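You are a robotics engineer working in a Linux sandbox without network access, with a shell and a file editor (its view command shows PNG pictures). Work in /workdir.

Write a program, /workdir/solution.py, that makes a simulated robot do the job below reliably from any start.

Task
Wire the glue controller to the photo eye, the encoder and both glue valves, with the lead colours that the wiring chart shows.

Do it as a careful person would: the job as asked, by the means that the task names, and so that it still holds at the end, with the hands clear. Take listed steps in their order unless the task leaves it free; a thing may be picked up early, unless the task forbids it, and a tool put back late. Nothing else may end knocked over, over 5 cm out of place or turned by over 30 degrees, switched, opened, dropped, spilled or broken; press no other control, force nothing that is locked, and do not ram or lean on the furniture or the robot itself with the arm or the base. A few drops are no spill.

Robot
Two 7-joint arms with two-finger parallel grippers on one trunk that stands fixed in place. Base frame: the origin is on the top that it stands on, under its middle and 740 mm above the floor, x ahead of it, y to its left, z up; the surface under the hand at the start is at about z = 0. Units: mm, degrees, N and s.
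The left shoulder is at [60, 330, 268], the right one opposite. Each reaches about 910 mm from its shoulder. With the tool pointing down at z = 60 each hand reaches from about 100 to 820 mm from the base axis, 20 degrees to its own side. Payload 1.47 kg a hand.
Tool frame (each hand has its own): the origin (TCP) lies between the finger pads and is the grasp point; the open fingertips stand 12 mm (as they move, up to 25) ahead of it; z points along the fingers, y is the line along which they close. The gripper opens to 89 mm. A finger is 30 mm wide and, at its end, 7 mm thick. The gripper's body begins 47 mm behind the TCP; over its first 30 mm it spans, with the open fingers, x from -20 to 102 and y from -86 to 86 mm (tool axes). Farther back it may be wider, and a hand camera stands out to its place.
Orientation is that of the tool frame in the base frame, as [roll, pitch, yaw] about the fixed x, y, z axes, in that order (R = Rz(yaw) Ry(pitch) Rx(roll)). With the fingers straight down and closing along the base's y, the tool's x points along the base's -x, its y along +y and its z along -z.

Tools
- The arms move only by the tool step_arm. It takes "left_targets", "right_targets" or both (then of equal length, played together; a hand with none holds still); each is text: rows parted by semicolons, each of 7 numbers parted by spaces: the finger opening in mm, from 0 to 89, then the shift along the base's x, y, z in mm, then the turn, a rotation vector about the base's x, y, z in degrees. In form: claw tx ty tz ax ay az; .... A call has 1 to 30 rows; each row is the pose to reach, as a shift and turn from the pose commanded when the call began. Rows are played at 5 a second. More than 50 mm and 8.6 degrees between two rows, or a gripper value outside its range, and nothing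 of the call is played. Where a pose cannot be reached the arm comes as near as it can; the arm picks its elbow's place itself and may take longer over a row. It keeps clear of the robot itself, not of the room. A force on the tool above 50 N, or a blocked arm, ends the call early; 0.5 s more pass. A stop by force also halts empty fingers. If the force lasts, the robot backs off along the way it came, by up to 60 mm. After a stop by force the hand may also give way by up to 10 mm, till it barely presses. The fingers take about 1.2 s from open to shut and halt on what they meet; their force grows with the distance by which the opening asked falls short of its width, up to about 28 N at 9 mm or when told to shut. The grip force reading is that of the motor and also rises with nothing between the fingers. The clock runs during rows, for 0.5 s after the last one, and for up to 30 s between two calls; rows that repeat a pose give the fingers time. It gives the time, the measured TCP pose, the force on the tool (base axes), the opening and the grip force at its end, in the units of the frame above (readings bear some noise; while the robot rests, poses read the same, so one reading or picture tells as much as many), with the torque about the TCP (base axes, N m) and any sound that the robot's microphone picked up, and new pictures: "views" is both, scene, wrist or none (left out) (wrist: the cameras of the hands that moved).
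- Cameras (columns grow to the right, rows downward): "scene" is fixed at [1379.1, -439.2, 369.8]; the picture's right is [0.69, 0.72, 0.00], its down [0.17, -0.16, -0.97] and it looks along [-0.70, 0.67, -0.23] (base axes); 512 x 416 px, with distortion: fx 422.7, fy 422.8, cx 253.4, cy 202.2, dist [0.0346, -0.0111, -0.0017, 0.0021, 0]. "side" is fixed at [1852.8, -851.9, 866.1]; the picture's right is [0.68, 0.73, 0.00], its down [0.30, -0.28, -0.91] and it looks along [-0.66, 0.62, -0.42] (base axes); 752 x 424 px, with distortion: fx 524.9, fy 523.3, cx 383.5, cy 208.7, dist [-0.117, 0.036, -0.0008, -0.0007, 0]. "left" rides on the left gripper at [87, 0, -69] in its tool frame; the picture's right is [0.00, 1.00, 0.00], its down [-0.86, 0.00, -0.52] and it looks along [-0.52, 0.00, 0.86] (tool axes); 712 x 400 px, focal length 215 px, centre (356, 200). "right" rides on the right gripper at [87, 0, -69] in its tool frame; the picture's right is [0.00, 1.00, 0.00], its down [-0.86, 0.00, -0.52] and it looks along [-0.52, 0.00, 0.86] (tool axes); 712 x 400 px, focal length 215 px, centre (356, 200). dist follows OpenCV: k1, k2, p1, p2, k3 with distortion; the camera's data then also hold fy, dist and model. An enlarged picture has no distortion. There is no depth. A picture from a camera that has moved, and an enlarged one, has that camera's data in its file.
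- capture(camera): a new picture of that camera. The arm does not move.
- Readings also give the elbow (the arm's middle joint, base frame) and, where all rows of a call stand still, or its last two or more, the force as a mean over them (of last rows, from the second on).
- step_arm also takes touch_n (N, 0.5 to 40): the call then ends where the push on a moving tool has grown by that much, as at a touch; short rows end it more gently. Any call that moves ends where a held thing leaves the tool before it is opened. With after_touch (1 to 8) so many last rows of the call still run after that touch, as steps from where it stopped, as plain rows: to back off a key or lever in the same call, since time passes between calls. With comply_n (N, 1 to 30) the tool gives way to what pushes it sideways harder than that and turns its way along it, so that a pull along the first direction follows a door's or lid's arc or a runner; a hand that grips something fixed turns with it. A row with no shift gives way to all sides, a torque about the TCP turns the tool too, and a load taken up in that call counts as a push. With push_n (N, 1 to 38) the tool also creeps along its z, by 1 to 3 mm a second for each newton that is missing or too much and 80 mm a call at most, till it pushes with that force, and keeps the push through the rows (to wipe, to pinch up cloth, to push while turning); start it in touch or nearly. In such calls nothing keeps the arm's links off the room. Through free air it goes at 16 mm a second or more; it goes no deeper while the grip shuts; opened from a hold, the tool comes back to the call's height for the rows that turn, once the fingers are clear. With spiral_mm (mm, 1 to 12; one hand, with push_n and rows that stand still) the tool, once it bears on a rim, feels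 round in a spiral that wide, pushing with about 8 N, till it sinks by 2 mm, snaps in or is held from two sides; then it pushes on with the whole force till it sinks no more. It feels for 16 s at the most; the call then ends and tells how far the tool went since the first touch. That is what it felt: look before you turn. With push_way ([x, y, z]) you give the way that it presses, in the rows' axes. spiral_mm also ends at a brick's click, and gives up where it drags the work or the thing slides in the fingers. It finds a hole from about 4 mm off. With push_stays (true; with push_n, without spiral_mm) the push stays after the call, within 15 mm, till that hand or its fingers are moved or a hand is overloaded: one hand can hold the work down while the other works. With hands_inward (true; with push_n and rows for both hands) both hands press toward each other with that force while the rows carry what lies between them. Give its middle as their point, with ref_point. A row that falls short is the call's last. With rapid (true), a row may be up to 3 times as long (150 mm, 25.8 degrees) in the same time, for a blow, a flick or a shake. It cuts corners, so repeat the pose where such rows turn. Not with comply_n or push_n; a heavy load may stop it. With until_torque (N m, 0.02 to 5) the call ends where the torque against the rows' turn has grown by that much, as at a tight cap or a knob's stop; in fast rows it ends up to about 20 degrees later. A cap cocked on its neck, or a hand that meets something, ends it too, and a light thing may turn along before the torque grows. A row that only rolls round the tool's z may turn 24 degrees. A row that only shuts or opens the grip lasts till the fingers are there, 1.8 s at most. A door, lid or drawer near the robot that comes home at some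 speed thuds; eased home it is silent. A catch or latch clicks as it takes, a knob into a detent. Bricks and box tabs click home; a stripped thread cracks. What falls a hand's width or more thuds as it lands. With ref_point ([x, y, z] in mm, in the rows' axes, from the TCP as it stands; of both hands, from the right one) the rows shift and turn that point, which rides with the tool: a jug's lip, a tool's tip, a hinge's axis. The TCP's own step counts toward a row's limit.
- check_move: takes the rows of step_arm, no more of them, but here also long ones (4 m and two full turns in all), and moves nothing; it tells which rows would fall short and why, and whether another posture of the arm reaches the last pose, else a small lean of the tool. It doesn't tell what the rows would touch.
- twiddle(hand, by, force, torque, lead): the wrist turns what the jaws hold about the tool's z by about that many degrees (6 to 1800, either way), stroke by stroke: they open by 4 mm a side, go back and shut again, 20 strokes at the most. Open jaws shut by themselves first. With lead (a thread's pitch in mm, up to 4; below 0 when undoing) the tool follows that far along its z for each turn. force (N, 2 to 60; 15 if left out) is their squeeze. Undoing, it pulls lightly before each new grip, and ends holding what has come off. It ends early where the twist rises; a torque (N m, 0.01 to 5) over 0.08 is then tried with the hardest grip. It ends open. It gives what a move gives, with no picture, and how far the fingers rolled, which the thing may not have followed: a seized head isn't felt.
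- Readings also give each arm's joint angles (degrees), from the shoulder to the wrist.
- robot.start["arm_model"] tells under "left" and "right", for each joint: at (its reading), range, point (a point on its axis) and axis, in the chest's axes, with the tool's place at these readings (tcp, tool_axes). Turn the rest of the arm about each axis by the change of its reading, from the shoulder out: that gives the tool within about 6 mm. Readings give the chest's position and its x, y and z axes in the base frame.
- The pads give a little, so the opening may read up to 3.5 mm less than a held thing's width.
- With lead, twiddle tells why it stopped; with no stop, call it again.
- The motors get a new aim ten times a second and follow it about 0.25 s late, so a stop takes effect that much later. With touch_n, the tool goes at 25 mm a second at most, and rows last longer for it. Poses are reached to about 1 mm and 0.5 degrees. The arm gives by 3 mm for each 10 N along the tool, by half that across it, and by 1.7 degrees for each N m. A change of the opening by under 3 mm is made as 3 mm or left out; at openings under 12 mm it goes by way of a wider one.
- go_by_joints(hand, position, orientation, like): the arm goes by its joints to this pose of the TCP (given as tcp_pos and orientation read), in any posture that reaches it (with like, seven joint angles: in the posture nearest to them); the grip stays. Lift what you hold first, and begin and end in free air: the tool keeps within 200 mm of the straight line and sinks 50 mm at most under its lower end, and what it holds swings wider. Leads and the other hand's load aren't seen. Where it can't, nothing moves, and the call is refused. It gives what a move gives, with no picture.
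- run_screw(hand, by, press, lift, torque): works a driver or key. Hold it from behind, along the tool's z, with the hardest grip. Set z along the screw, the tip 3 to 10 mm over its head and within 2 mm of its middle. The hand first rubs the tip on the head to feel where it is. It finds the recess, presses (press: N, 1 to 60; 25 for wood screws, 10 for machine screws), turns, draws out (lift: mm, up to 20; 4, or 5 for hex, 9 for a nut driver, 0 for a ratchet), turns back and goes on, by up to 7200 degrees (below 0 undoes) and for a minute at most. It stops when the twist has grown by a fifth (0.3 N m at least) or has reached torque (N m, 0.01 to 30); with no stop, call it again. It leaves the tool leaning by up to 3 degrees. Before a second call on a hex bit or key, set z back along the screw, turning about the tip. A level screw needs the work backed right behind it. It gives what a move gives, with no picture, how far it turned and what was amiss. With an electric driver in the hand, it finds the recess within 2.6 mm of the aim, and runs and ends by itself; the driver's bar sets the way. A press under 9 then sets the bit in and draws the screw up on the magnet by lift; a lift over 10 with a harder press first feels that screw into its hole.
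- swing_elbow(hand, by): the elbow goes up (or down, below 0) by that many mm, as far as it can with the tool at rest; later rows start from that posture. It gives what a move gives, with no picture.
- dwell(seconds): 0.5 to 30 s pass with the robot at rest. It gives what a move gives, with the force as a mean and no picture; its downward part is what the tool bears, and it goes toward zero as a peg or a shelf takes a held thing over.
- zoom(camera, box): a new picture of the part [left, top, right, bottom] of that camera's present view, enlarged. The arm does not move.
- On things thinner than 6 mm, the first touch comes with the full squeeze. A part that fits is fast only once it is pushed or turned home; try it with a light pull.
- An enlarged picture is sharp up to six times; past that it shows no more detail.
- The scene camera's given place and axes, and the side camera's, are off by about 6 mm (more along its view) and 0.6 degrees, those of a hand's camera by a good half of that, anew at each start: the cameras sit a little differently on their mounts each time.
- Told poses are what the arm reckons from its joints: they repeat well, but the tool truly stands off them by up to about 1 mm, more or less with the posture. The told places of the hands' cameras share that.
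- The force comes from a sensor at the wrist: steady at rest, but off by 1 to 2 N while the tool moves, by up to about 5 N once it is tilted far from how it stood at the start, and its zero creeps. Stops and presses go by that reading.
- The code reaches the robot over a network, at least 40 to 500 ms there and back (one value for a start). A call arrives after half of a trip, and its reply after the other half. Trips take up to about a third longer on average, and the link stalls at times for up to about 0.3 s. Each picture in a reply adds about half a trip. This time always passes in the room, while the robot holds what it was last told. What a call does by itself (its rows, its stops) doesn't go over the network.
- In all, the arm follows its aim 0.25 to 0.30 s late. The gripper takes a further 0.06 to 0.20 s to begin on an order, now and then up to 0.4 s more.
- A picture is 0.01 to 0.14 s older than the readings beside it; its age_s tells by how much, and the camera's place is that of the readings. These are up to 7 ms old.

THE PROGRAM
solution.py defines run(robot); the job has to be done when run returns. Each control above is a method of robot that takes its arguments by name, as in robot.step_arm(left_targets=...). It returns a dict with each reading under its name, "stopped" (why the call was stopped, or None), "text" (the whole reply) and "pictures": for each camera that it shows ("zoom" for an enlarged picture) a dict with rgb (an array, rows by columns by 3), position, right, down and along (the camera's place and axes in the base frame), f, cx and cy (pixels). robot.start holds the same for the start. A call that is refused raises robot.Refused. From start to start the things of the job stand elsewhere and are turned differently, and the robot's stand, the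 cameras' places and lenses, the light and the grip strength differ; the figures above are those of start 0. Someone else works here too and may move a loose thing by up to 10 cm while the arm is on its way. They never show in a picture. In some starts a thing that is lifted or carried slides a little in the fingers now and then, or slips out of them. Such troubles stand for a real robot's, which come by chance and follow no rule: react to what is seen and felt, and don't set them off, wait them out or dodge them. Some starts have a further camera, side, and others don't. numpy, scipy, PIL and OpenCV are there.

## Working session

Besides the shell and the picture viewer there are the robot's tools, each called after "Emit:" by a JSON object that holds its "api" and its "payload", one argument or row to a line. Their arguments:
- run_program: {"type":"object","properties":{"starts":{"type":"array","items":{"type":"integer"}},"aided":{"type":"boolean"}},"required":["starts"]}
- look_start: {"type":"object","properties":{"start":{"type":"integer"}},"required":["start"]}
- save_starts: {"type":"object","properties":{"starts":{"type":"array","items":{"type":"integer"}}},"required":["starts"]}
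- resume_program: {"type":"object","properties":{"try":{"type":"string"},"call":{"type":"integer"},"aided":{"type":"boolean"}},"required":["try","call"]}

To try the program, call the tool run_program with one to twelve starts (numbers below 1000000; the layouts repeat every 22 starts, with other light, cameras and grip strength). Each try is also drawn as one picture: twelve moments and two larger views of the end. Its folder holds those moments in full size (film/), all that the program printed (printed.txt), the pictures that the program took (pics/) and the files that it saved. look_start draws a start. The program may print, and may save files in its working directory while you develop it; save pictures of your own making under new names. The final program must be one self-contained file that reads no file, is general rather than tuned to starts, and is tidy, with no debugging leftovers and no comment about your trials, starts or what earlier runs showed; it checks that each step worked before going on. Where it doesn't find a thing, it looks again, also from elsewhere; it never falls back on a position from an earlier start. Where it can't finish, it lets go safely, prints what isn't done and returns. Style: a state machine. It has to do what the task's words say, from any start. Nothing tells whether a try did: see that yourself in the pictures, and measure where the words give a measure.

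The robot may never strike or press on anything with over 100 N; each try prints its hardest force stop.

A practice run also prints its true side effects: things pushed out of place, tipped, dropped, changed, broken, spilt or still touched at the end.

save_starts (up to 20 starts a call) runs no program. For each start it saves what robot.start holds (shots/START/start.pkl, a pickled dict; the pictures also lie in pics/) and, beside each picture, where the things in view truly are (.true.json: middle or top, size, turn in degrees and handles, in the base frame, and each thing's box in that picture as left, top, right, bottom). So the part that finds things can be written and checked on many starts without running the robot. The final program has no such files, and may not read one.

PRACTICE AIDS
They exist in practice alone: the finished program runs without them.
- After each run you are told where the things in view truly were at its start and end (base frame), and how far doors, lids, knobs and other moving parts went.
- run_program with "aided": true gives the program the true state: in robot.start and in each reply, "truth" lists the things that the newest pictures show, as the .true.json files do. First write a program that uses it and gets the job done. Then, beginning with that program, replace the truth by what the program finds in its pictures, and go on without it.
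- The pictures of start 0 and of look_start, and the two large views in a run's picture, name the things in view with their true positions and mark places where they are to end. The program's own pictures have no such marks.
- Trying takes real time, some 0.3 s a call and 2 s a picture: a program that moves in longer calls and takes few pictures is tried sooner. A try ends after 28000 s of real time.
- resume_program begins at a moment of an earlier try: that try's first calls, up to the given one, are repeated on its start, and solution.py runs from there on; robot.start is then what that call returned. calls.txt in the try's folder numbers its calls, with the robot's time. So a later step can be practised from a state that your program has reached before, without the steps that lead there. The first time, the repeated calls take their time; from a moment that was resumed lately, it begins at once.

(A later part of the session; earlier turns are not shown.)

```bash
cd /workdir; cat src/c_plan.py src/d_move.py
```

```text
# ---------------------------------------------------------------- reach and clearance

def shoulder_of(start, hand):
    """The middle of a shoulder joint: it lies on the first joint's axis, which stands upright."""
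    points = np.array(start['arm_model'][hand]['point'])
    return np.array(start['chest position']) + np.array([*points[0, :2], points[1, 2]]) @ start['chest axes']


def arm_shape(shoulder, tcp, fingers):
    """The arm with its elbow up: the reach it has left, and balls (middles, radii) that cover its links."""
    upper, fore = 297.7, 351.2
    flange = tcp - 247 * fingers
    forearm = unit((flange - shoulder) * [1, 1, 0]) - 0.3 * UP
    for _ in range(5):
        wrist = flange - 76 * unit(forearm - (forearm * fingers).sum(1, keepdims=True) * fingers)
        line = wrist - shoulder
        length = np.linalg.norm(line, axis=1, keepdims=True)
        outward, rise = unit(line * [1, 1, 0]), np.arcsin(line[:, 2:] / length)
        d = np.clip(length, 100, upper + fore)
        first = rise + np.arccos(np.clip((upper ** 2 + d ** 2 - fore ** 2) / (2 * upper * d), -1, 1))
        second = rise - np.arccos(np.clip((fore ** 2 + d ** 2 - upper ** 2) / (2 * fore * d), -1, 1))
        to_elbow, tube, forearm = (outward * np.cos(a) + UP * np.sin(a)
                                   for a in (first, first + 0.178, second - 0.2225))
    elbow, aside = shoulder + upper * to_elbow, 55 * np.cross(outward, UP)
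    balls = ([(shoulder + k * tube, 50) for k in (100, 135, 170, 205)]
             + [((shoulder + 205 * tube + elbow) / 2, 48), (elbow + aside, 48), (elbow, 48), (elbow - aside, 48)]
             + [(wrist - k * forearm, 44) for k in (280, 210, 140, 70)] + [(wrist, 55), (flange, 48)])
    wrist_bend = np.degrees(np.arccos(np.clip((forearm * fingers).sum(1), -1, 1)))
    spare = np.minimum(upper + fore - 6 - length[:, 0], wrist_bend - 12)
    return spare, np.stack([b[0] for b in balls], 1), np.array([b[1] for b in balls])


def hand_outline(opening):
    """Points on fingers, knuckles, body and camera, in the tool's frame."""
    w = opening / 2
    half = np.vstack([lattice([-FINGER_HALF, 0, FINGER_HALF], [w + FINGER_THICK], [FINGER_TIP, 4, -17]),
                      lattice([-8, 8], [w + 14], [15]),
                      *(lattice([-12, 12], [w + y], [z]) for y, z in ((16, -18), (33, -31), (50, -45), (45, -62))),
                      *(lattice(x, [0, 25, 51], [z]) for x, z in (([-20, 24], -46), ([-25, 27], -75), ([-37, 35], -140))),
                      [[-56, 15, -81], [97, 13, -68], [77, 13, -80], [107, 13, -86]]])
    return np.vstack([half, half * [1, -1, 1]])


def box_distance(points, boxes):
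    """Distance from each point to the nearest box, below zero inside."""
    nearest = np.full(points.shape[:-1], np.inf)
    for low, high in boxes:
        out = np.maximum(low - points, points - high)
        nearest = np.minimum(nearest, np.linalg.norm(np.maximum(out, 0), axis=-1) + np.minimum(out.max(-1), 0))
    return nearest


class Cell:
    """What is known of the workplace."""

    def __init__(self, start):
        self.shoulder = {hand: shoulder_of(start, hand) for hand in HANDS}
        self.chart = None
        self.bench = None
        self.sockets = {}
        self.filled = set()

    @property
    def face(self):
        return np.median([place[0] for place in self.sockets.values()])

    def boxes(self):
        """Boxes round the devices and the plugs in them."""
        boxes = []
        for name, (x, y, _) in self.sockets.items():
            if name in HOUSINGS.values():
                boxes += [((x - 58, y - 28, -50), (x, y + 28, 97)), ((x - 40, y - 12, 0), (x - 14, y + 12, 125))]
            elif name == ROWS[0][0]:
                boxes.append(((x - 125, y - 30, -50), (x - 1, y + 3 * SOCKET_PITCH + 30, 112)))
                boxes.append(((x - 90, y - 10, 0), (x - 35, y + 3 * SOCKET_PITCH + 10, 122)))
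            if name in self.filled:
                boxes.append(((x, y - 7, SOCKET_Z - 7), (x + 40, y + 7, SOCKET_Z + 7)))
        return np.array(boxes).reshape(-1, 2, 3)

    def chart_distance(self, points):
        if self.chart is None:
            return points[..., 2] - 275 + np.maximum(0, abs(points[..., 0] - 290) - 150) * 9
        top, across, downward, _ = self.chart
        d = points - top
        on = np.clip(d @ across, -210, 210)[..., None] * across + np.clip(d @ downward, 0, 297)[..., None] * downward
        return np.linalg.norm(d - on, axis=-1)

    def margin(self, hand, poses, outline=None):
        """By how much each pose is within reach and clear of chart, devices and bench."""
        poses = np.atleast_2d(poses)
        axes, shoulder = tool_axes(poses), self.shoulder[hand]
        spare, balls, radii = arm_shape(shoulder, poses[:, :3], axes[:, :, 2])
        twist = abs(wrap(poses[:, 3] - bearing(balls[:, -1] - shoulder)))
        margin = np.min([spare, 155 - twist, (self.chart_distance(balls) - radii).min(1) - 12], axis=0)
        worth = margin > -30
        if outline is not None and worth.any():
            boxes = self.boxes()
            points = poses[worth, None, :3] + outline @ axes[worth].transpose(0, 2, 1)
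            margin[worth] = np.min([margin[worth], box_distance(points, boxes).min(1) - 3,
                                    (box_distance(balls[worth, -4:], boxes) - radii[-4:]).min(1) - 10,
                                    self.chart_distance(points).min(1) - 25,
                                    points[:, outline[:, 2] < -30, 2].min(1) - 22], axis=0)
        return margin

    def hides(self, eye, point):
        """Whether a device or a plug in it stands between the eye and the point."""
        return box_distance(np.linspace(point, eye, 60), self.boxes()).min() < 4


# ---------------------------------------------------------------- ways to grip a plug

# along, rise: the TCP's place along the plug's axis and over it; bite: how far the fingertips pass the axis.
Grip = namedtuple('Grip', 'pitch roll flip width along rise bite firm cost')
PLAY = 12.0      # the fingers come down this much wider than what they take
HOVER = 80.0


def make_grip(on_pin, flip, pitch, roll, height):
    """A grip with the lowest corner of the closed fingers at this height, or None if it takes too little."""
    width = 2 * (PIN_R if on_pin else BARREL_R)
    p, r = np.radians([abs(pitch), abs(roll)])
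    bite = (BARREL_R - height - (width / 2 + FINGER_THICK) * np.sin(r)) / np.cos(r)
    way, slope, edge = 1 if pitch >= 0 else -1, np.tan(p) + 1e-9, 2 * FINGER_HALF * np.cos(p)
    toe, heel = min(edge, bite / slope), bite * slope
    firm = not on_pin and not flip and 3 < pitch < 13 and abs(roll) < 13 and toe > 22
    if firm:
        corner = BARREL_HALF - 6.5 - edge
    elif on_pin:
        corner = BARREL_HALF + 3.5 + ((bite + 6) * slope if way > 0 else min(edge, (bite + 6) / slope))
    else:
        corner = -way * (toe - heel) / 2
    ends = np.clip(sorted([corner + way * toe, corner - way * heel]), -BARREL_HALF, BARREL_HALF + PIN_LENGTH)
    if bite < 1.7 or ends[1] - ends[0] < 4:
        return None
    cost = (abs(roll) / 10 + abs(pitch - 4) / 20 + 0.6 * max(0, 4 - bite) + 8 / (ends[1] - ends[0])
            + flip + 1.5 * on_pin)
    return Grip(pitch, roll, flip, width, corner + way * (edge / 2 - FINGER_TIP * np.sin(p)),
                FINGER_TIP * np.cos(p) + FINGER_HALF * np.sin(p) - bite, bite, firm, cost)


def all_grips():
    ways = product((False, True), (False, True), (4, 7, 10, 0, 17, 25, 33, 42, -8, -17, -25, -33, -42),
                   range(-28, 29, 4), (False, True))
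    grips = (make_grip(on_pin, flip, pitch, roll, 4.8 if over_cord else 0.6 if abs(roll) < 10 else 0)
             for on_pin, flip, pitch, roll, over_cord in ways)
    return [grip for grip in grips if grip]


GRIPS = all_grips()


def grip_poses(grips, at, heading):
    """The tool's poses for grips on plugs; one of either serves for all of the other."""
    pitch, roll, flip, _, along, rise = np.array([g[:6] for g in grips], float).T
    heading, roll, pitch, flip = np.broadcast_arrays(heading, roll, pitch, flip)
    rolled = Rotation.from_euler('ZX', np.column_stack([heading, roll]), degrees=True)
    turn = Rotation.from_euler('YZ', np.column_stack([180 - pitch, 180 * flip]), degrees=True)
    offset = np.broadcast_to(np.column_stack([along, np.zeros(len(along)), rise]), (len(roll), 3))
    return as_poses(at + rolled.apply(offset.copy()), (rolled * turn).as_matrix())


def grip_pose(grip, at, heading):
    return grip_poses([grip], at, np.atleast_1d(heading))[0]


def held_outline(grip):
    """The hand's outline with the plug in its fingers."""
    pose = grip_pose(grip, np.zeros(3), 0)
    plug = lattice([-BOOT_END, 0, BARREL_HALF, BARREL_HALF + PIN_LENGTH], [0], [-BARREL_R])
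    return np.vstack([hand_outline(grip.width), (plug - pose[:3]) @ tool_axes(pose)[0]])


def axis_distance(points, plug, behind=BOOT_END):
    """Level distance from a plug's axis."""
    d, ahead = (points - plug.at) * [1, 1, 0], level(plug.heading)
    return np.linalg.norm(d - np.clip(d @ ahead, -behind, BARREL_HALF + PIN_LENGTH)[..., None] * ahead, axis=-1)


def clutter(poses, widths, plug, view, others):
    """For each grip, how much of the fingers' way down and shut is taken by cords and other plugs."""
    marks = lattice(span(FINGER_HALF + 1, 5.5), [-1, 1], np.linspace(0, PLAY / 2 + FINGER_THICK + 1, 6))
    y = marks[:, 1] * (widths[:, None] / 2 + marks[:, 2])
    sole = np.stack([np.broadcast_to(marks[:, 0], y.shape), y, np.full(y.shape, FINGER_TIP)], -1)
    points = poses[:, None, :3] + sole @ tool_axes(poses).transpose(0, 2, 1)
    height, ground = points[..., 2], points * [1, 1, 0] + 3 * UP
    own = axis_distance(ground, plug, behind=BOOT_END + 20) < BARREL_R + 4
    cord = np.max([view.read(tint, ground) * ~(own & (name == plug.colour)) for name, tint in view.tint.items()], axis=0)
    taken = (cord > 0.3) * np.where(height < 4.7, 1, 0.15 * (height < 16))
    for other in others:
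        taken += (axis_distance(ground, other) < BARREL_R + 4) * (height < 16) * 2
    return 3 * np.minimum(taken.sum(1), 1) + 0.15 * taken.sum(1)


def usable(cell, hand, poses, opening):
    """Which grip poses the hand can take, coming down along its fingers."""
    outline = hand_outline(opening)
    good = np.ones(len(poses), bool)
    for distance in (0, HOVER, HOVER / 2):
        if good.any():
            good[good] = cell.margin(hand, backed(poses[good], distance), outline) >= 0
    return good


def serves(cell, hand, socket, pitch):
    """Whether the hand reaches the socket with a plug held at this pitch."""
    pose = grip_pose(make_grip(False, False, pitch, 0, 0.6), seat_of(cell.sockets[socket]), 180.0)
    return cell.margin(hand, [moved(pose, shift) for shift in ((-4, 0, 0), (48, 0, 0), (48, 0, 40))]).min() >= 0


def elbow_room(views, plugs, places):
    """Distance from these places on the bench to the nearest cord, plug or unseen spot."""
    low = places.reshape(-1, 3).min(0)[:2] - 40
    xs, ys = (np.arange(a, b + 40, 2.0) for a, b in zip(low, places.reshape(-1, 3).max(0)))
    ground = lattice(xs, ys, [3])
    nearest = np.argmin([np.linalg.norm(ground - v.eye, axis=1) + 1e4 * ~v.shows(ground) for v in views], axis=0)
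    taken = np.choose(nearest, [v.read(sum(v.tint.values()), ground, outside=1) > 0.15 for v in views])
    for plug in plugs:
        taken |= axis_distance(ground, plug) < BARREL_R
    room = 2 * distance_transform_edt(~taken.reshape(len(xs), len(ys)))
    return map_coordinates(room, np.moveaxis((places[..., :2] - low) / 2, -1, 0), order=1)


def good_places(cell, views, plugs, sockets):
    """Free places (x, y, heading) from which a plug can go straight into one of the sockets, with their room."""
    low, high = cell.bench
    places = lattice(np.arange(cell.face + 85, high[0] - 60, 15), np.arange(low[1] + 80, high[1] - 80, 20),
                     np.arange(-150, 181, 30))
    at = places * [1, 1, 0] + BARREL_R * UP
    body = at[:, None] + np.array([-35, -20, -5, 10, 25, 40])[:, None] * level(places[:, 2])[:, None]
    room = np.minimum(elbow_room(views, plugs, body) + [8, 0, 0, 0, 8, 12], 32).min(1)
    places, at, room = places[room > 14], at[room > 14], room[room > 14]
    grip = make_grip(False, False, 4, 0, 0.6)
    good = np.zeros(len(places), bool)
    for hand in HANDS:
        if len(places) and any(serves(cell, hand, socket, grip.pitch) for socket in sockets):
            poses = grip_poses([grip], at, places[:, 2])
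            good |= (cell.margin(hand, poses) > 8) & (cell.margin(hand, backed(poses, HOVER)) > 8)
    return places[good], room[good]


# ---------------------------------------------------------------- moving

class Trouble(Exception):
    """A step did not work out."""


class Rig:
    """The two arms and their cameras."""

    def __init__(self, robot, cell):
        self.robot, self.cell, self.reading = robot, cell, robot.start
        self.aim = {hand: self.pose(hand) for hand in HANDS}   # the poses last commanded
        self.opening = {hand: min(89.0, self.width(hand)) for hand in HANDS}
        self.mount_error = {hand: np.zeros(3) for hand in HANDS}
        self.bench_colour = {}

    def pose(self, hand):
        axes = Rotation.from_euler('xyz', [self.reading[hand + '_orientation']], degrees=True).as_matrix()
        return as_poses([self.reading[hand + '_tcp_pos']], axes)[0]

    def width(self, hand):
        return self.reading[hand + '_grip_width']

    def force(self, hand):
        return np.array(self.reading[hand + '_ft_force'])

    def picture(self, hand, box=None):
        if box is None:
            return self.robot.capture(camera=hand)['pictures'][hand]
        return self.robot.zoom(camera=hand, box=[float(edge) for edge in box])['pictures']['zoom']

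    def look(self, hand, box=None):
        return View(self.picture(hand, box), self.mount_error[hand], self.bench_colour[hand])

    def rows(self, hand, way, pace):
        """Poses at most pace apart from the present aim along the way, turning within the wrist's range."""
        corners = np.array([self.aim[hand], *way])
        arm = bearing(corners[:, :3] - self.cell.shoulder[hand])
        corners[:, 3] = arm + wrap(corners[:, 3] - arm)
        rows = []
        for a, b in zip(corners, corners[1:]):
            turn = abs(b[3] - a[3]) + np.linalg.norm(b[4:] - a[4:])
            rows += list(np.linspace(a, b, 2 + int(max(np.linalg.norm(b[:3] - a[:3]) / pace, turn / 8)))[1:])
        return rows

    def play(self, rows, **options):
        """Play each hand's rows together; returns why they were stopped, or None."""
        count = max(map(len, rows.values()))
        rows = {hand: np.array(list(own) + [own[-1]] * (count - len(own))) for hand, own in rows.items()}
        for first in range(0, count, 30):
            targets = {}
            for hand, own in rows.items():
                part, aim = own[first:first + 30], self.aim[hand]
                turns = Rotation.from_matrix(tool_axes(part) @ tool_axes(aim)[0].T).as_rotvec(degrees=True)
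                targets[hand + '_targets'] = '; '.join(
                    ' '.join(f'{value:.2f}' for value in (self.opening[hand], *shift, *turn))
                    for shift, turn in zip(part[:, :3] - aim[:3], turns))
            self.reading = self.robot.step_arm(**targets, **options)
            stopped = self.reading['stopped']
            for hand, own in rows.items():
                self.aim[hand] = self.pose(hand) if stopped or 'push_n' in options else own[first:first + 30][-1]
            if stopped:
                return stopped
        return None

    def miss(self, hand, pose):
        """How far the hand is from a pose; a degree counts as a millimetre."""
        off = self.pose(hand) - pose
        off[3] = wrap(off[3])
        return np.linalg.norm(off)

    def go(self, ways, pace=45):
        """Move through free air along each hand's way, and make sure that the hands arrive."""
        for _ in range(3):
            stopped = self.play({hand: self.rows(hand, way, pace) for hand, way in ways.items()})
            if stopped:
                raise Trouble(f'a move was stopped: {stopped}')
            ways = {hand: way[-1:] for hand, way in ways.items() if self.miss(hand, way[-1]) > 2}
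            if not ways:
                return
            self.aim.update({hand: self.pose(hand) for hand in ways})
        if max(self.miss(hand, way[-1]) for hand, way in ways.items()) > 5:
            raise Trouble('a pose is out of reach')

    def route(self, hand, goal, outline):
        """A way to the goal that keeps clear of chart and devices: straight, else over points higher or nearer."""
        start, shoulder = self.aim[hand], self.cell.shoulder[hand]

        def aside(pose, shift, inward):
            return moved(pose, shift + inward * unit((shoulder - pose[:3]) * [1, 1, 0]))

        ways = [[goal]]
        for shift, inward in product(((0, 0, 0), (35, 0, 0), (0, 0, 60), (0, 0, 130)), (0, 40, 90)):
            first, last = aside(start, np.array(shift), inward), aside(goal, np.array(shift), inward)
            ways += [[first, goal], [last, goal], [first, last, goal]]
        worst = []
        for way in ways:
            worst.append(self.cell.margin(hand, self.rows(hand, way, 15), outline).min())
            if worst[-1] > -2:
                return way
        if max(worst) < min(-2, self.cell.margin(hand, start, outline)[0]) - 5:
            raise Trouble('there is no clear way')
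        return ways[int(np.argmax(worst))]

    def travel(self, goals):
        """Take empty hands to their goals."""
        self.go({hand: self.route(hand, goal, hand_outline(max(self.opening[hand], self.width(hand))))
                 for hand, goal in goals.items()})

    def feel(self, hand, goal, force, pace=5):
        """Go slowly toward the goal; returns whether a touch ended the move."""
        return self.play({hand: self.rows(hand, [goal], pace)}, touch_n=force) is not None

    def set_fingers(self, hand, opening):
        self.opening[hand] = opening
        self.play({hand: [self.aim[hand]]})

    def push(self, hand, force, rows, **options):
        """Press toward the devices; returns whether a plug was heard to snap in."""
        self.play({hand: [self.aim[hand]] * rows}, push_n=force, push_way=[-1, 0, 0], **options)
        return 'snap' in self.reading['text']

    def ease(self, hand):
        """Take the load off the hand, so that it stays where it is when it lets go."""
        for _ in range(2):
            if np.linalg.norm(self.force(hand)) > 6:
                self.play({hand: [moved(self.aim[hand], self.force(hand) * [0.15, 0.15, 0.2])] * 2})
        self.aim[hand] = self.pose(hand)
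```

```bash
cd /workdir; cat src/e_job.py src/z_dev.py
```

```text
# ---------------------------------------------------------------- the job

Task = namedtuple('Task', 'cost hand plug grip socket direct')

PARK = {'left': np.array([480, 630, 260, 0, 0, 0.0]), 'right': np.array([480, -520, 260, 0, 0, 0.0])}
HOVER_BOX, FINGER_BOX, ROW_BOX = (256, 135, 456, 250), (266, 215, 446, 350), (131, 110, 581, 260)
LOOK_OPENING = 20.0
STAND_OFF = PIN_LENGTH + 16
MOST_SETBACKS = 8     # for one lead
MOST_STEPS = 400


def both(left_y, right_y, x, z, lean):
    """A pose for each hand, with the cameras on the far side."""
    return {hand: np.array([x, y, z, 0, lean, 0.0]) for hand, y in zip(HANDS, (left_y, right_y))}


class Job:
    """The state machine: each state is a method that returns the next one."""

    def __init__(self, robot):
        self.robot = robot
        self.cell = Cell(robot.start)
        self.rig = Rig(robot, self.cell)
        self.colour_of = {}          # socket -> lead colour
        self.views, self.loose = [], []
        self.task = None
        self.held = None             # the grip as measured, while a plug is in the fingers
        self.ends = None
        self.setbacks = Counter()    # by lead colour
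        self.missed = []             # grips that failed
        self.checks = 0

    def run(self):
        state = self.get_ready
        for _ in range(MOST_STEPS):
            try:
                state = state()
            except (Trouble, self.robot.Refused) as trouble:
                print(f'{state.__name__}: {trouble}')
                state = self.after_trouble(state)
            if state is None:
                break
        self.report()

    def after_trouble(self, state):
        if state == self.finish:
            return None
        self.setbacks[self.task.plug.colour if self.task else None] += 1
        if self.setbacks[None] > MOST_SETBACKS or len(self.cell.sockets) < 8:
            return self.finish
        return self.let_go

    def report(self):
        left = [f'{a} to {b}' for a, b in ROWS if not {a, b} <= self.cell.filled]
        print('Not done: ' + ', '.join(left) if left else 'All four leads are plugged in.')

    def open_sockets(self, colour):
        return [name for name, own in self.colour_of.items() if own == colour and name not in self.cell.filled]

    # ---- getting to know the place

    def get_ready(self):
        """Lift both hands, bring the arms into an elbow-up posture and calibrate the cameras."""
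        rig = self.rig
        rig.opening = dict.fromkeys(HANDS, 30.0)
        rig.go({hand: [moved(pose, UP * max(0, 400 - pose[2]))] for hand, pose in rig.aim.items()})
        waiting = [('right', -170, 20), ('left', 430, -12)] * 2
        while waiting:
            hand, y, turn = waiting.pop(0)
            try:
                rig.reading = self.robot.go_by_joints(hand=hand, position=[500, y, 420], orientation=[180, 0, 0],
                                                      like=[turn, 0, 0, 90, 0, 90, turn])
                rig.aim[hand] = rig.pose(hand)
                waiting = [other for other in waiting if other[0] != hand]
            except self.robot.Refused:
                if all(other[0] != hand for other in waiting):
                    raise
        self.calibrate()
        return self.find_chart

    def calibrate(self):
        rig, waiting = self.rig, list(HANDS)
        for x in (675, 710, 745):
            rig.go({hand: [pose] for hand, pose in both(400, -100, x, 240, 20).items()})
            for hand in list(waiting):
                rig.bench_colour[hand] = bench_colour(rig.picture(hand))
                pose = rig.pose(hand)
                error, contrast = mount_error(rig.look(hand, (276, 190, 436, 280)), pose[:3], tool_axes(pose)[0],
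                                              rig.width(hand))
                note('mount', hand, error.round(1), round(contrast, 2))
                if contrast > 0.2:
                    rig.mount_error[hand] = error
                    waiting.remove(hand)
            if not waiting:
                return

    def find_chart(self):
        """Read the chart: from the front, else from above."""
        self.rig.opening = dict.fromkeys(HANDS, LOOK_OPENING)
        for poses in (both(330, -130, 510, 350, -30), both(290, -130, 340, 430, 20),
                      both(420, -30, 510, 380, -20), both(200, -240, 420, 430, 10)):
            self.rig.go({hand: [pose] for hand, pose in poses.items()})
            self.cell.chart = read_chart([self.rig.look(hand, (116, 40, 596, 310)) for hand in HANDS])
            if self.cell.chart:
                note('chart', self.cell.chart.top.round(), bearing(self.cell.chart.across).round())
                for names, colour in zip(ROWS, self.cell.chart.colours):
                    print(f'chart: {names[0]} - {colour} - {names[1]}')
                    self.colour_of.update(dict.fromkeys(names, colour))
                return self.find_sockets
        raise Trouble('the chart cannot be read')

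    def find_sockets(self):
        found = []
        for left_y, right_y, x in ((400, -100, 645), (340, -160, 630), (470, -30, 660), (400, -100, 600),
                                   (280, -220, 680)):
            self.rig.go({hand: [pose] for hand, pose in both(left_y, right_y, x, 185, -10).items()})
            for hand in HANDS:
                found += find_sockets(self.rig.look(hand, ROW_BOX))
            self.cell.sockets = name_sockets(found)
            if len(self.cell.sockets) == 8:
                note({k: v[:2].round(1).tolist() for k, v in self.cell.sockets.items()})
                return self.look_over
        raise Trouble('not all sockets can be seen')

    def look_over(self):
        """Find the loose plugs, looking from other places for as long as some are missing."""
        cell, rig, self.task = self.cell, self.rig, None
        middle = np.mean([place[1] for place in cell.sockets.values()])
        wanted = {colour: len(self.open_sockets(colour)) for colour in HUES if self.setbacks[colour] <= MOST_SETBACKS}
        rig.opening = dict.fromkeys(HANDS, LOOK_OPENING)
        self.views, found = [], []
        for shift, out, z in ((0, 70, 250), (110, 30, 270), (-110, 30, 270), (0, -110, 330)):
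            if not any(wanted.values()):
                break
            rig.travel(both(middle + shift + 250, middle + shift - 250, cell.face + out, z, 22))
            views = [rig.look(hand) for hand in HANDS]
            self.views += views
            if cell.bench is None:
                cell.bench = bench_extent(views)
                note('bench', cell.bench)
            found += [(plug, view) for view in views for colour in wanted if wanted[colour]
                      for plug in find_plugs(view, colour, *cell.bench) if not cell.hides(view.eye, plug.at)]
            self.loose = [plug for colour, count in wanted.items()
                          for plug in distinct([p for p, _ in found if p.colour == colour])[:count]]
            if len(self.loose) == sum(wanted.values()):
                break
        return self.plan

    # ---- deciding

    def options(self, plug, view, sockets, hands=HANDS):
        """For each socket, the best way to get this plug into it: directly, or by first moving it."""
        cell = self.cell
        poses = grip_poses(GRIPS, plug.at, plug.heading)
        others = [other for other in self.loose if np.linalg.norm(other.at - plug.at) > 13]
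        costs = np.array([grip.cost for grip in GRIPS])
        costs += clutter(poses, np.array([grip.width for grip in GRIPS]), plug, view, others)
        best = {}
        for hand in hands:
            good = usable(cell, hand, poses, 2 * BARREL_R + PLAY)
            failed = [task.grip for task in self.missed
                      if task.hand == hand and np.linalg.norm(task.plug.at - plug.at) < 30]
            for socket in sockets:
                reaches = {pitch: serves(cell, hand, socket, pitch) for pitch in {g.pitch for g in GRIPS if g.firm}}
                for i in np.flatnonzero(good):
                    grip = GRIPS[i]
                    direct = grip.firm and reaches[grip.pitch]
                    cost = costs[i] + 3 * (not direct) + 1.5 * sum(alike(grip, other) for other in failed)
                    if socket not in best or cost < best[socket].cost:
                        best[socket] = Task(cost, hand, plug, grip, socket, direct)
        return best

    def plan(self):
        """Take the leads in their order, and of each first the plug that lies nearer to the devices."""
        for device in WORK_ORDER:
            colour = self.colour_of[device]
            sockets = self.open_sockets(colour)
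            if self.setbacks[colour] > MOST_SETBACKS:
                continue
            plugs = sorted((plug for plug in self.loose if plug.colour == colour), key=lambda plug: plug.at[0])
            ways = [self.options(plug, min(self.views[:2], key=lambda v: np.linalg.norm(v.eye - plug.at)), sockets)
                    for plug in plugs]
            ways = [way for way in ways if way]
            if sockets and ways:
                self.task = min(ways[0].values(), key=lambda task: task.cost + sum(
                    other.cost for way in ways[1:] for name, other in way.items() if name != task.socket))
                return self.pick
        return self.check

    # ---- handling a plug

    def pick(self):
        """Look at the plug from close above, take it, and check the grip."""
        rig, task = self.rig, self.task
        hand, idle = task.hand, HANDS[task.hand == 'left']
        for _ in range(3):
            hover = backed(grip_pose(task.grip, task.plug.at, task.plug.heading), HOVER)
            if rig.miss(hand, hover) < 25:
                break
            rig.opening[hand] = task.grip.width + PLAY
            rig.travel({hand: hover, idle: PARK[idle]})
            view = rig.look(hand, HOVER_BOX)
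            seen = find_plugs(view, task.plug.colour, task.plug.at - 30, task.plug.at + 30)
            if not seen:
                raise Trouble('the plug is no longer where it was')
            plug = min(seen, key=lambda p: np.linalg.norm(p.at - task.plug.at))
            task = self.options(plug, view, [task.socket], [hand]).get(task.socket)
            if task is None:
                raise Trouble('the plug cannot be gripped where it is')
            note('pick', hand, plug.colour, plug.at.round(1), round(plug.heading), task.socket, task.direct,
                 task.grip[:4], round(task.cost, 1))
        self.task = task
        self.missed.append(task)
        self.close_on(task)
        return self.insert if task.direct else self.lay

    def close_on(self, task):
        rig, (_, hand, plug, grip, _, _) = self.rig, task
        pose = grip_pose(grip, plug.at, plug.heading)
        dip = PLAY / 2 * abs(np.sin(np.radians(grip.roll)))   # the lower finger rises by this as it shuts
        rig.opening[hand] = grip.width + PLAY
        rig.travel({hand: backed(pose, 45)})
        rig.go({hand: [backed(pose, 19)]})
        touched = rig.feel(hand, moved(pose, UP * (dip + 0.7)), 6)
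        short = rig.pose(hand)[2] - pose[2] - dip
        if short < 2:
            rig.play({hand: rig.rows(hand, [pose], 5)})
        elif grip.bite - short < 1.5:
            raise Trouble('the fingers came down on something')
        f0 = rig.force(hand)
        rig.set_fingers(hand, 0)
        note('  closed', touched, round(short, 1), f0, rig.force(hand), rig.width(hand), (rig.pose(hand) - pose).round(1))
        self.held = grip._replace(rise=grip.rise + rig.pose(hand)[2] - pose[2])
        self.check_hold()
        if task.direct:
            self.ends = self.barrel_in_hand(rig.look(hand, FINGER_BOX))
            note('  ends', self.ends.round(1))
        rig.go({hand: [backed(pose, HOVER)]}, pace=25)
        self.check_hold()

    def check_hold(self):
        width = self.rig.width(self.task.hand)
        if not -2.5 < width - self.held.width < 1.2:
            self.held = None
            raise Trouble(f'the fingers do not hold the plug as they should ({width:.1f} mm)')

    def held_plug(self):
        """The place and direction of the plug in the fingers."""
        pose, own = self.rig.pose(self.task.hand), grip_pose(self.held, np.zeros(3), 0)
        turn = tool_axes(pose)[0] @ tool_axes(own)[0].T
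        return pose[:3] - turn @ own[:3], turn[:, 0]

    def barrel_in_hand(self, view):
        return barrel_ends(view, self.task.plug.colour, *self.held_plug())

    def carry(self, goal, *then):
        hand = self.task.hand
        self.rig.go({hand: self.rig.route(hand, goal, held_outline(self.held)) + list(then)}, pace=32)
        self.check_hold()

    def lay(self):
        """Put the plug down where it lies free and can be taken straight to its socket."""
        rig, cell, (_, hand, plug, _, socket, _) = self.rig, self.cell, self.task
        places, room = good_places(cell, self.views[:2], self.loose, [socket])
        at = places * [1, 1, 0] + (BARREL_R + 0.5) * UP
        shift = at - plug.at
        cost = (np.linalg.norm(shift, axis=1) + 0.7 * abs(wrap(places[:, 2] - plug.heading)) - 7 * room
                + 0.5 * np.maximum(0, -shift @ level(plug.heading)))
        for other in cell.filled:
            if self.colour_of[other] == plug.colour:
                cost[np.linalg.norm(at - cell.sockets[other], axis=1) > 0.75 * CORD_LENGTH] = np.inf
        order = [i for i in np.argsort(cost)[:600] if np.isfinite(cost[i])]
        poses = np.zeros((0, 6))
        if order:
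            poses = np.stack([grip_poses([self.held._replace(roll=roll)], at[order], places[order, 2])
                              for roll in (0, self.held.roll / 2)], 1).reshape(-1, 6)
            poses = poses[usable(cell, hand, poses, self.held.width + PLAY)]
        if not len(poses):
            raise Trouble('there is no free place for the plug')
        self.carry(backed(poses[0], HOVER))
        self.put_down(poses[0])
        note('  laid', self.rig.pose(hand).round())
        self.missed.pop()
        return self.look_over

    def put_down(self, pose):
        rig, hand = self.rig, self.task.hand
        rig.go({hand: [backed(pose, 15)]}, pace=25)
        rig.feel(hand, pose, 5)
        rig.set_fingers(hand, self.held.width + PLAY)
        self.held = None
        rig.go({hand: [backed(pose, HOVER)]})

    def insert(self):
        """Line the pin up with the socket, feel it in and push it home."""
        rig, cell, (_, hand, plug, _, name, _) = self.rig, self.cell, self.task

        def pose(out, up=0):
            return grip_pose(self.held._replace(roll=0), seat_of(cell.sockets[name]) + [out, 0, up], 180.0)

        def out():
            return self.held_plug()[0][0] - seat_of(cell.sockets[name])[0]

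        self.carry(pose(STAND_OFF, 40), pose(STAND_OFF))
        for _ in range(3):
            view = rig.look(hand, FINGER_BOX)
            place, match = find_socket(view, cell.sockets[name], 5)
            shift = place - cell.sockets[name]
            note('  stand-off', self.barrel_in_hand(view).round(1), shift.round(1), round(match, 2))
            if match < 0.55:
                break
            cell.sockets[name] = place
            if abs(shift[1]) < 2:
                break
            rig.go({hand: [pose(STAND_OFF)]})
        rig.go({hand: [pose(PIN_LENGTH + 5)]})
        touched = rig.feel(hand, pose(PIN_LENGTH - 9), 7, pace=3)
        note('  felt', touched, round(out(), 1), rig.force(hand))
        if out() > PIN_LENGTH - 5:
            rig.push(hand, 10, 4, spiral_mm=7)
            note('  spiral', round(out(), 1), rig.force(hand), rig.reading['stopped'], (rig.pose(hand) - pose(out())).round(1))
        snapped = False
        if out() <= PIN_LENGTH - 5:
            for force in (26, 34):
                snapped = rig.push(hand, force, 8, comply_n=1)
                note('  push', force, snapped, round(out(), 1), rig.force(hand), (rig.pose(hand) - pose(out())).round(1))
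                if snapped:
                    break
        rig.ease(hand)
        if out() > PIN_LENGTH - 8:
            rig.go({hand: [pose(STAND_OFF), pose(STAND_OFF, 40)]}, pace=20)
            raise Trouble('the pin did not find the socket')
        cell.filled.add(name)
        self.held = None
        self.missed.pop()
        rig.set_fingers(hand, 2 * BARREL_R + PLAY)
        rig.go({hand: [moved(rig.aim[hand], (3, 0, 25)), moved(rig.aim[hand], (25, 0, 70))]})
        note('  done', name, rig.reading['t'])
        return self.look_over

    def let_go(self):
        """After a setback: put back what the hand holds, open it and draw it up."""
        rig, task = self.rig, self.task
        if task:
            hand = task.hand
            if self.held and rig.width(hand) > self.held.width - 2.5:
                pose = grip_pose(self.held, task.plug.at + 0.5 * UP, task.plug.heading)
                try:
                    self.carry(backed(pose, HOVER))
                    self.put_down(pose)
                except Trouble:
                    rig.feel(hand, moved(rig.aim[hand], -UP * (rig.aim[hand][2] - pose[2])), 5)
            self.held, self.task = None, None
            if rig.opening[hand] == 0:
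                rig.set_fingers(hand, rig.width(hand) + PLAY)
            if rig.aim[hand][2] < HOVER:
                rig.go({hand: [backed(rig.aim[hand], HOVER - 20)]}, pace=25)
        return self.look_over

    # ---- the end

    def check(self):
        """Look at every socket once more."""
        cell, rig, self.task = self.cell, self.rig, None
        middle = np.mean([place[1] for place in cell.sockets.values()])
        for shift in (0, -130, 130):
            rig.travel(both(middle + shift + 250, middle + shift - 250, cell.face + 70, 185, -5))
            views = [rig.look(hand, (176, 110, 536, 260)) for hand in HANDS]
            note({name: [standing_out(v, self.colour_of[name], place) for v in views if v.shows(place)]
                  for name, place in cell.sockets.items()})
        return self.finish

    def finish(self):
        if self.cell.chart:
            self.rig.travel(PARK)


def alike(a, b):
    return a.width == b.width and a.flip == b.flip and abs(a.pitch - b.pitch) < 12 and abs(a.roll - b.roll) < 6


def run(robot):
    Job(robot).run()


# ---- development only
import pickle, time, traceback
_notes = open('notes.txt', 'w')
_rec = []
def note(*a):
    with np.printoptions(suppress=True, precision=1):
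        _notes.write(f'[{len(_rec)}] ' + ' '.join(str(x) for x in a).replace('np.float64', '') + '\n'); _notes.flush()
_print = print
def print(*a):
    note('PRINT', *a)
    if not str(a[0]).startswith('chart'): _print(*a)
def _slim(r):
    r = dict(r)
    r['pictures'] = {k: dict(p, rgb=cv2.imencode('.jpg', p['rgb'], [1, 96])[1]) for k, p in r.get('pictures', {}).items()}
    return r
class _Spy:
    def __init__(s, robot):
        s._r = robot; s.start = robot.start; s.Refused = robot.Refused
    def __getattr__(s, name):
        def call(**kw):
            r = getattr(s._r, name)(**kw)
            _rec.append((name, kw, _slim(r)))
            if r.get('stopped') and 'touch_n' not in kw: note('STOPPED', r['stopped'])
            return r
        return call
_run = run
def run(robot):
    t0 = time.time()
    try:
        _run(_Spy(robot))
    except Exception:
        note(traceback.format_exc()); raise
    finally:
        note('real', round(time.time() - t0))
        pickle.dump((_slim(robot.start), _rec), open('log.pkl', 'wb'))
```

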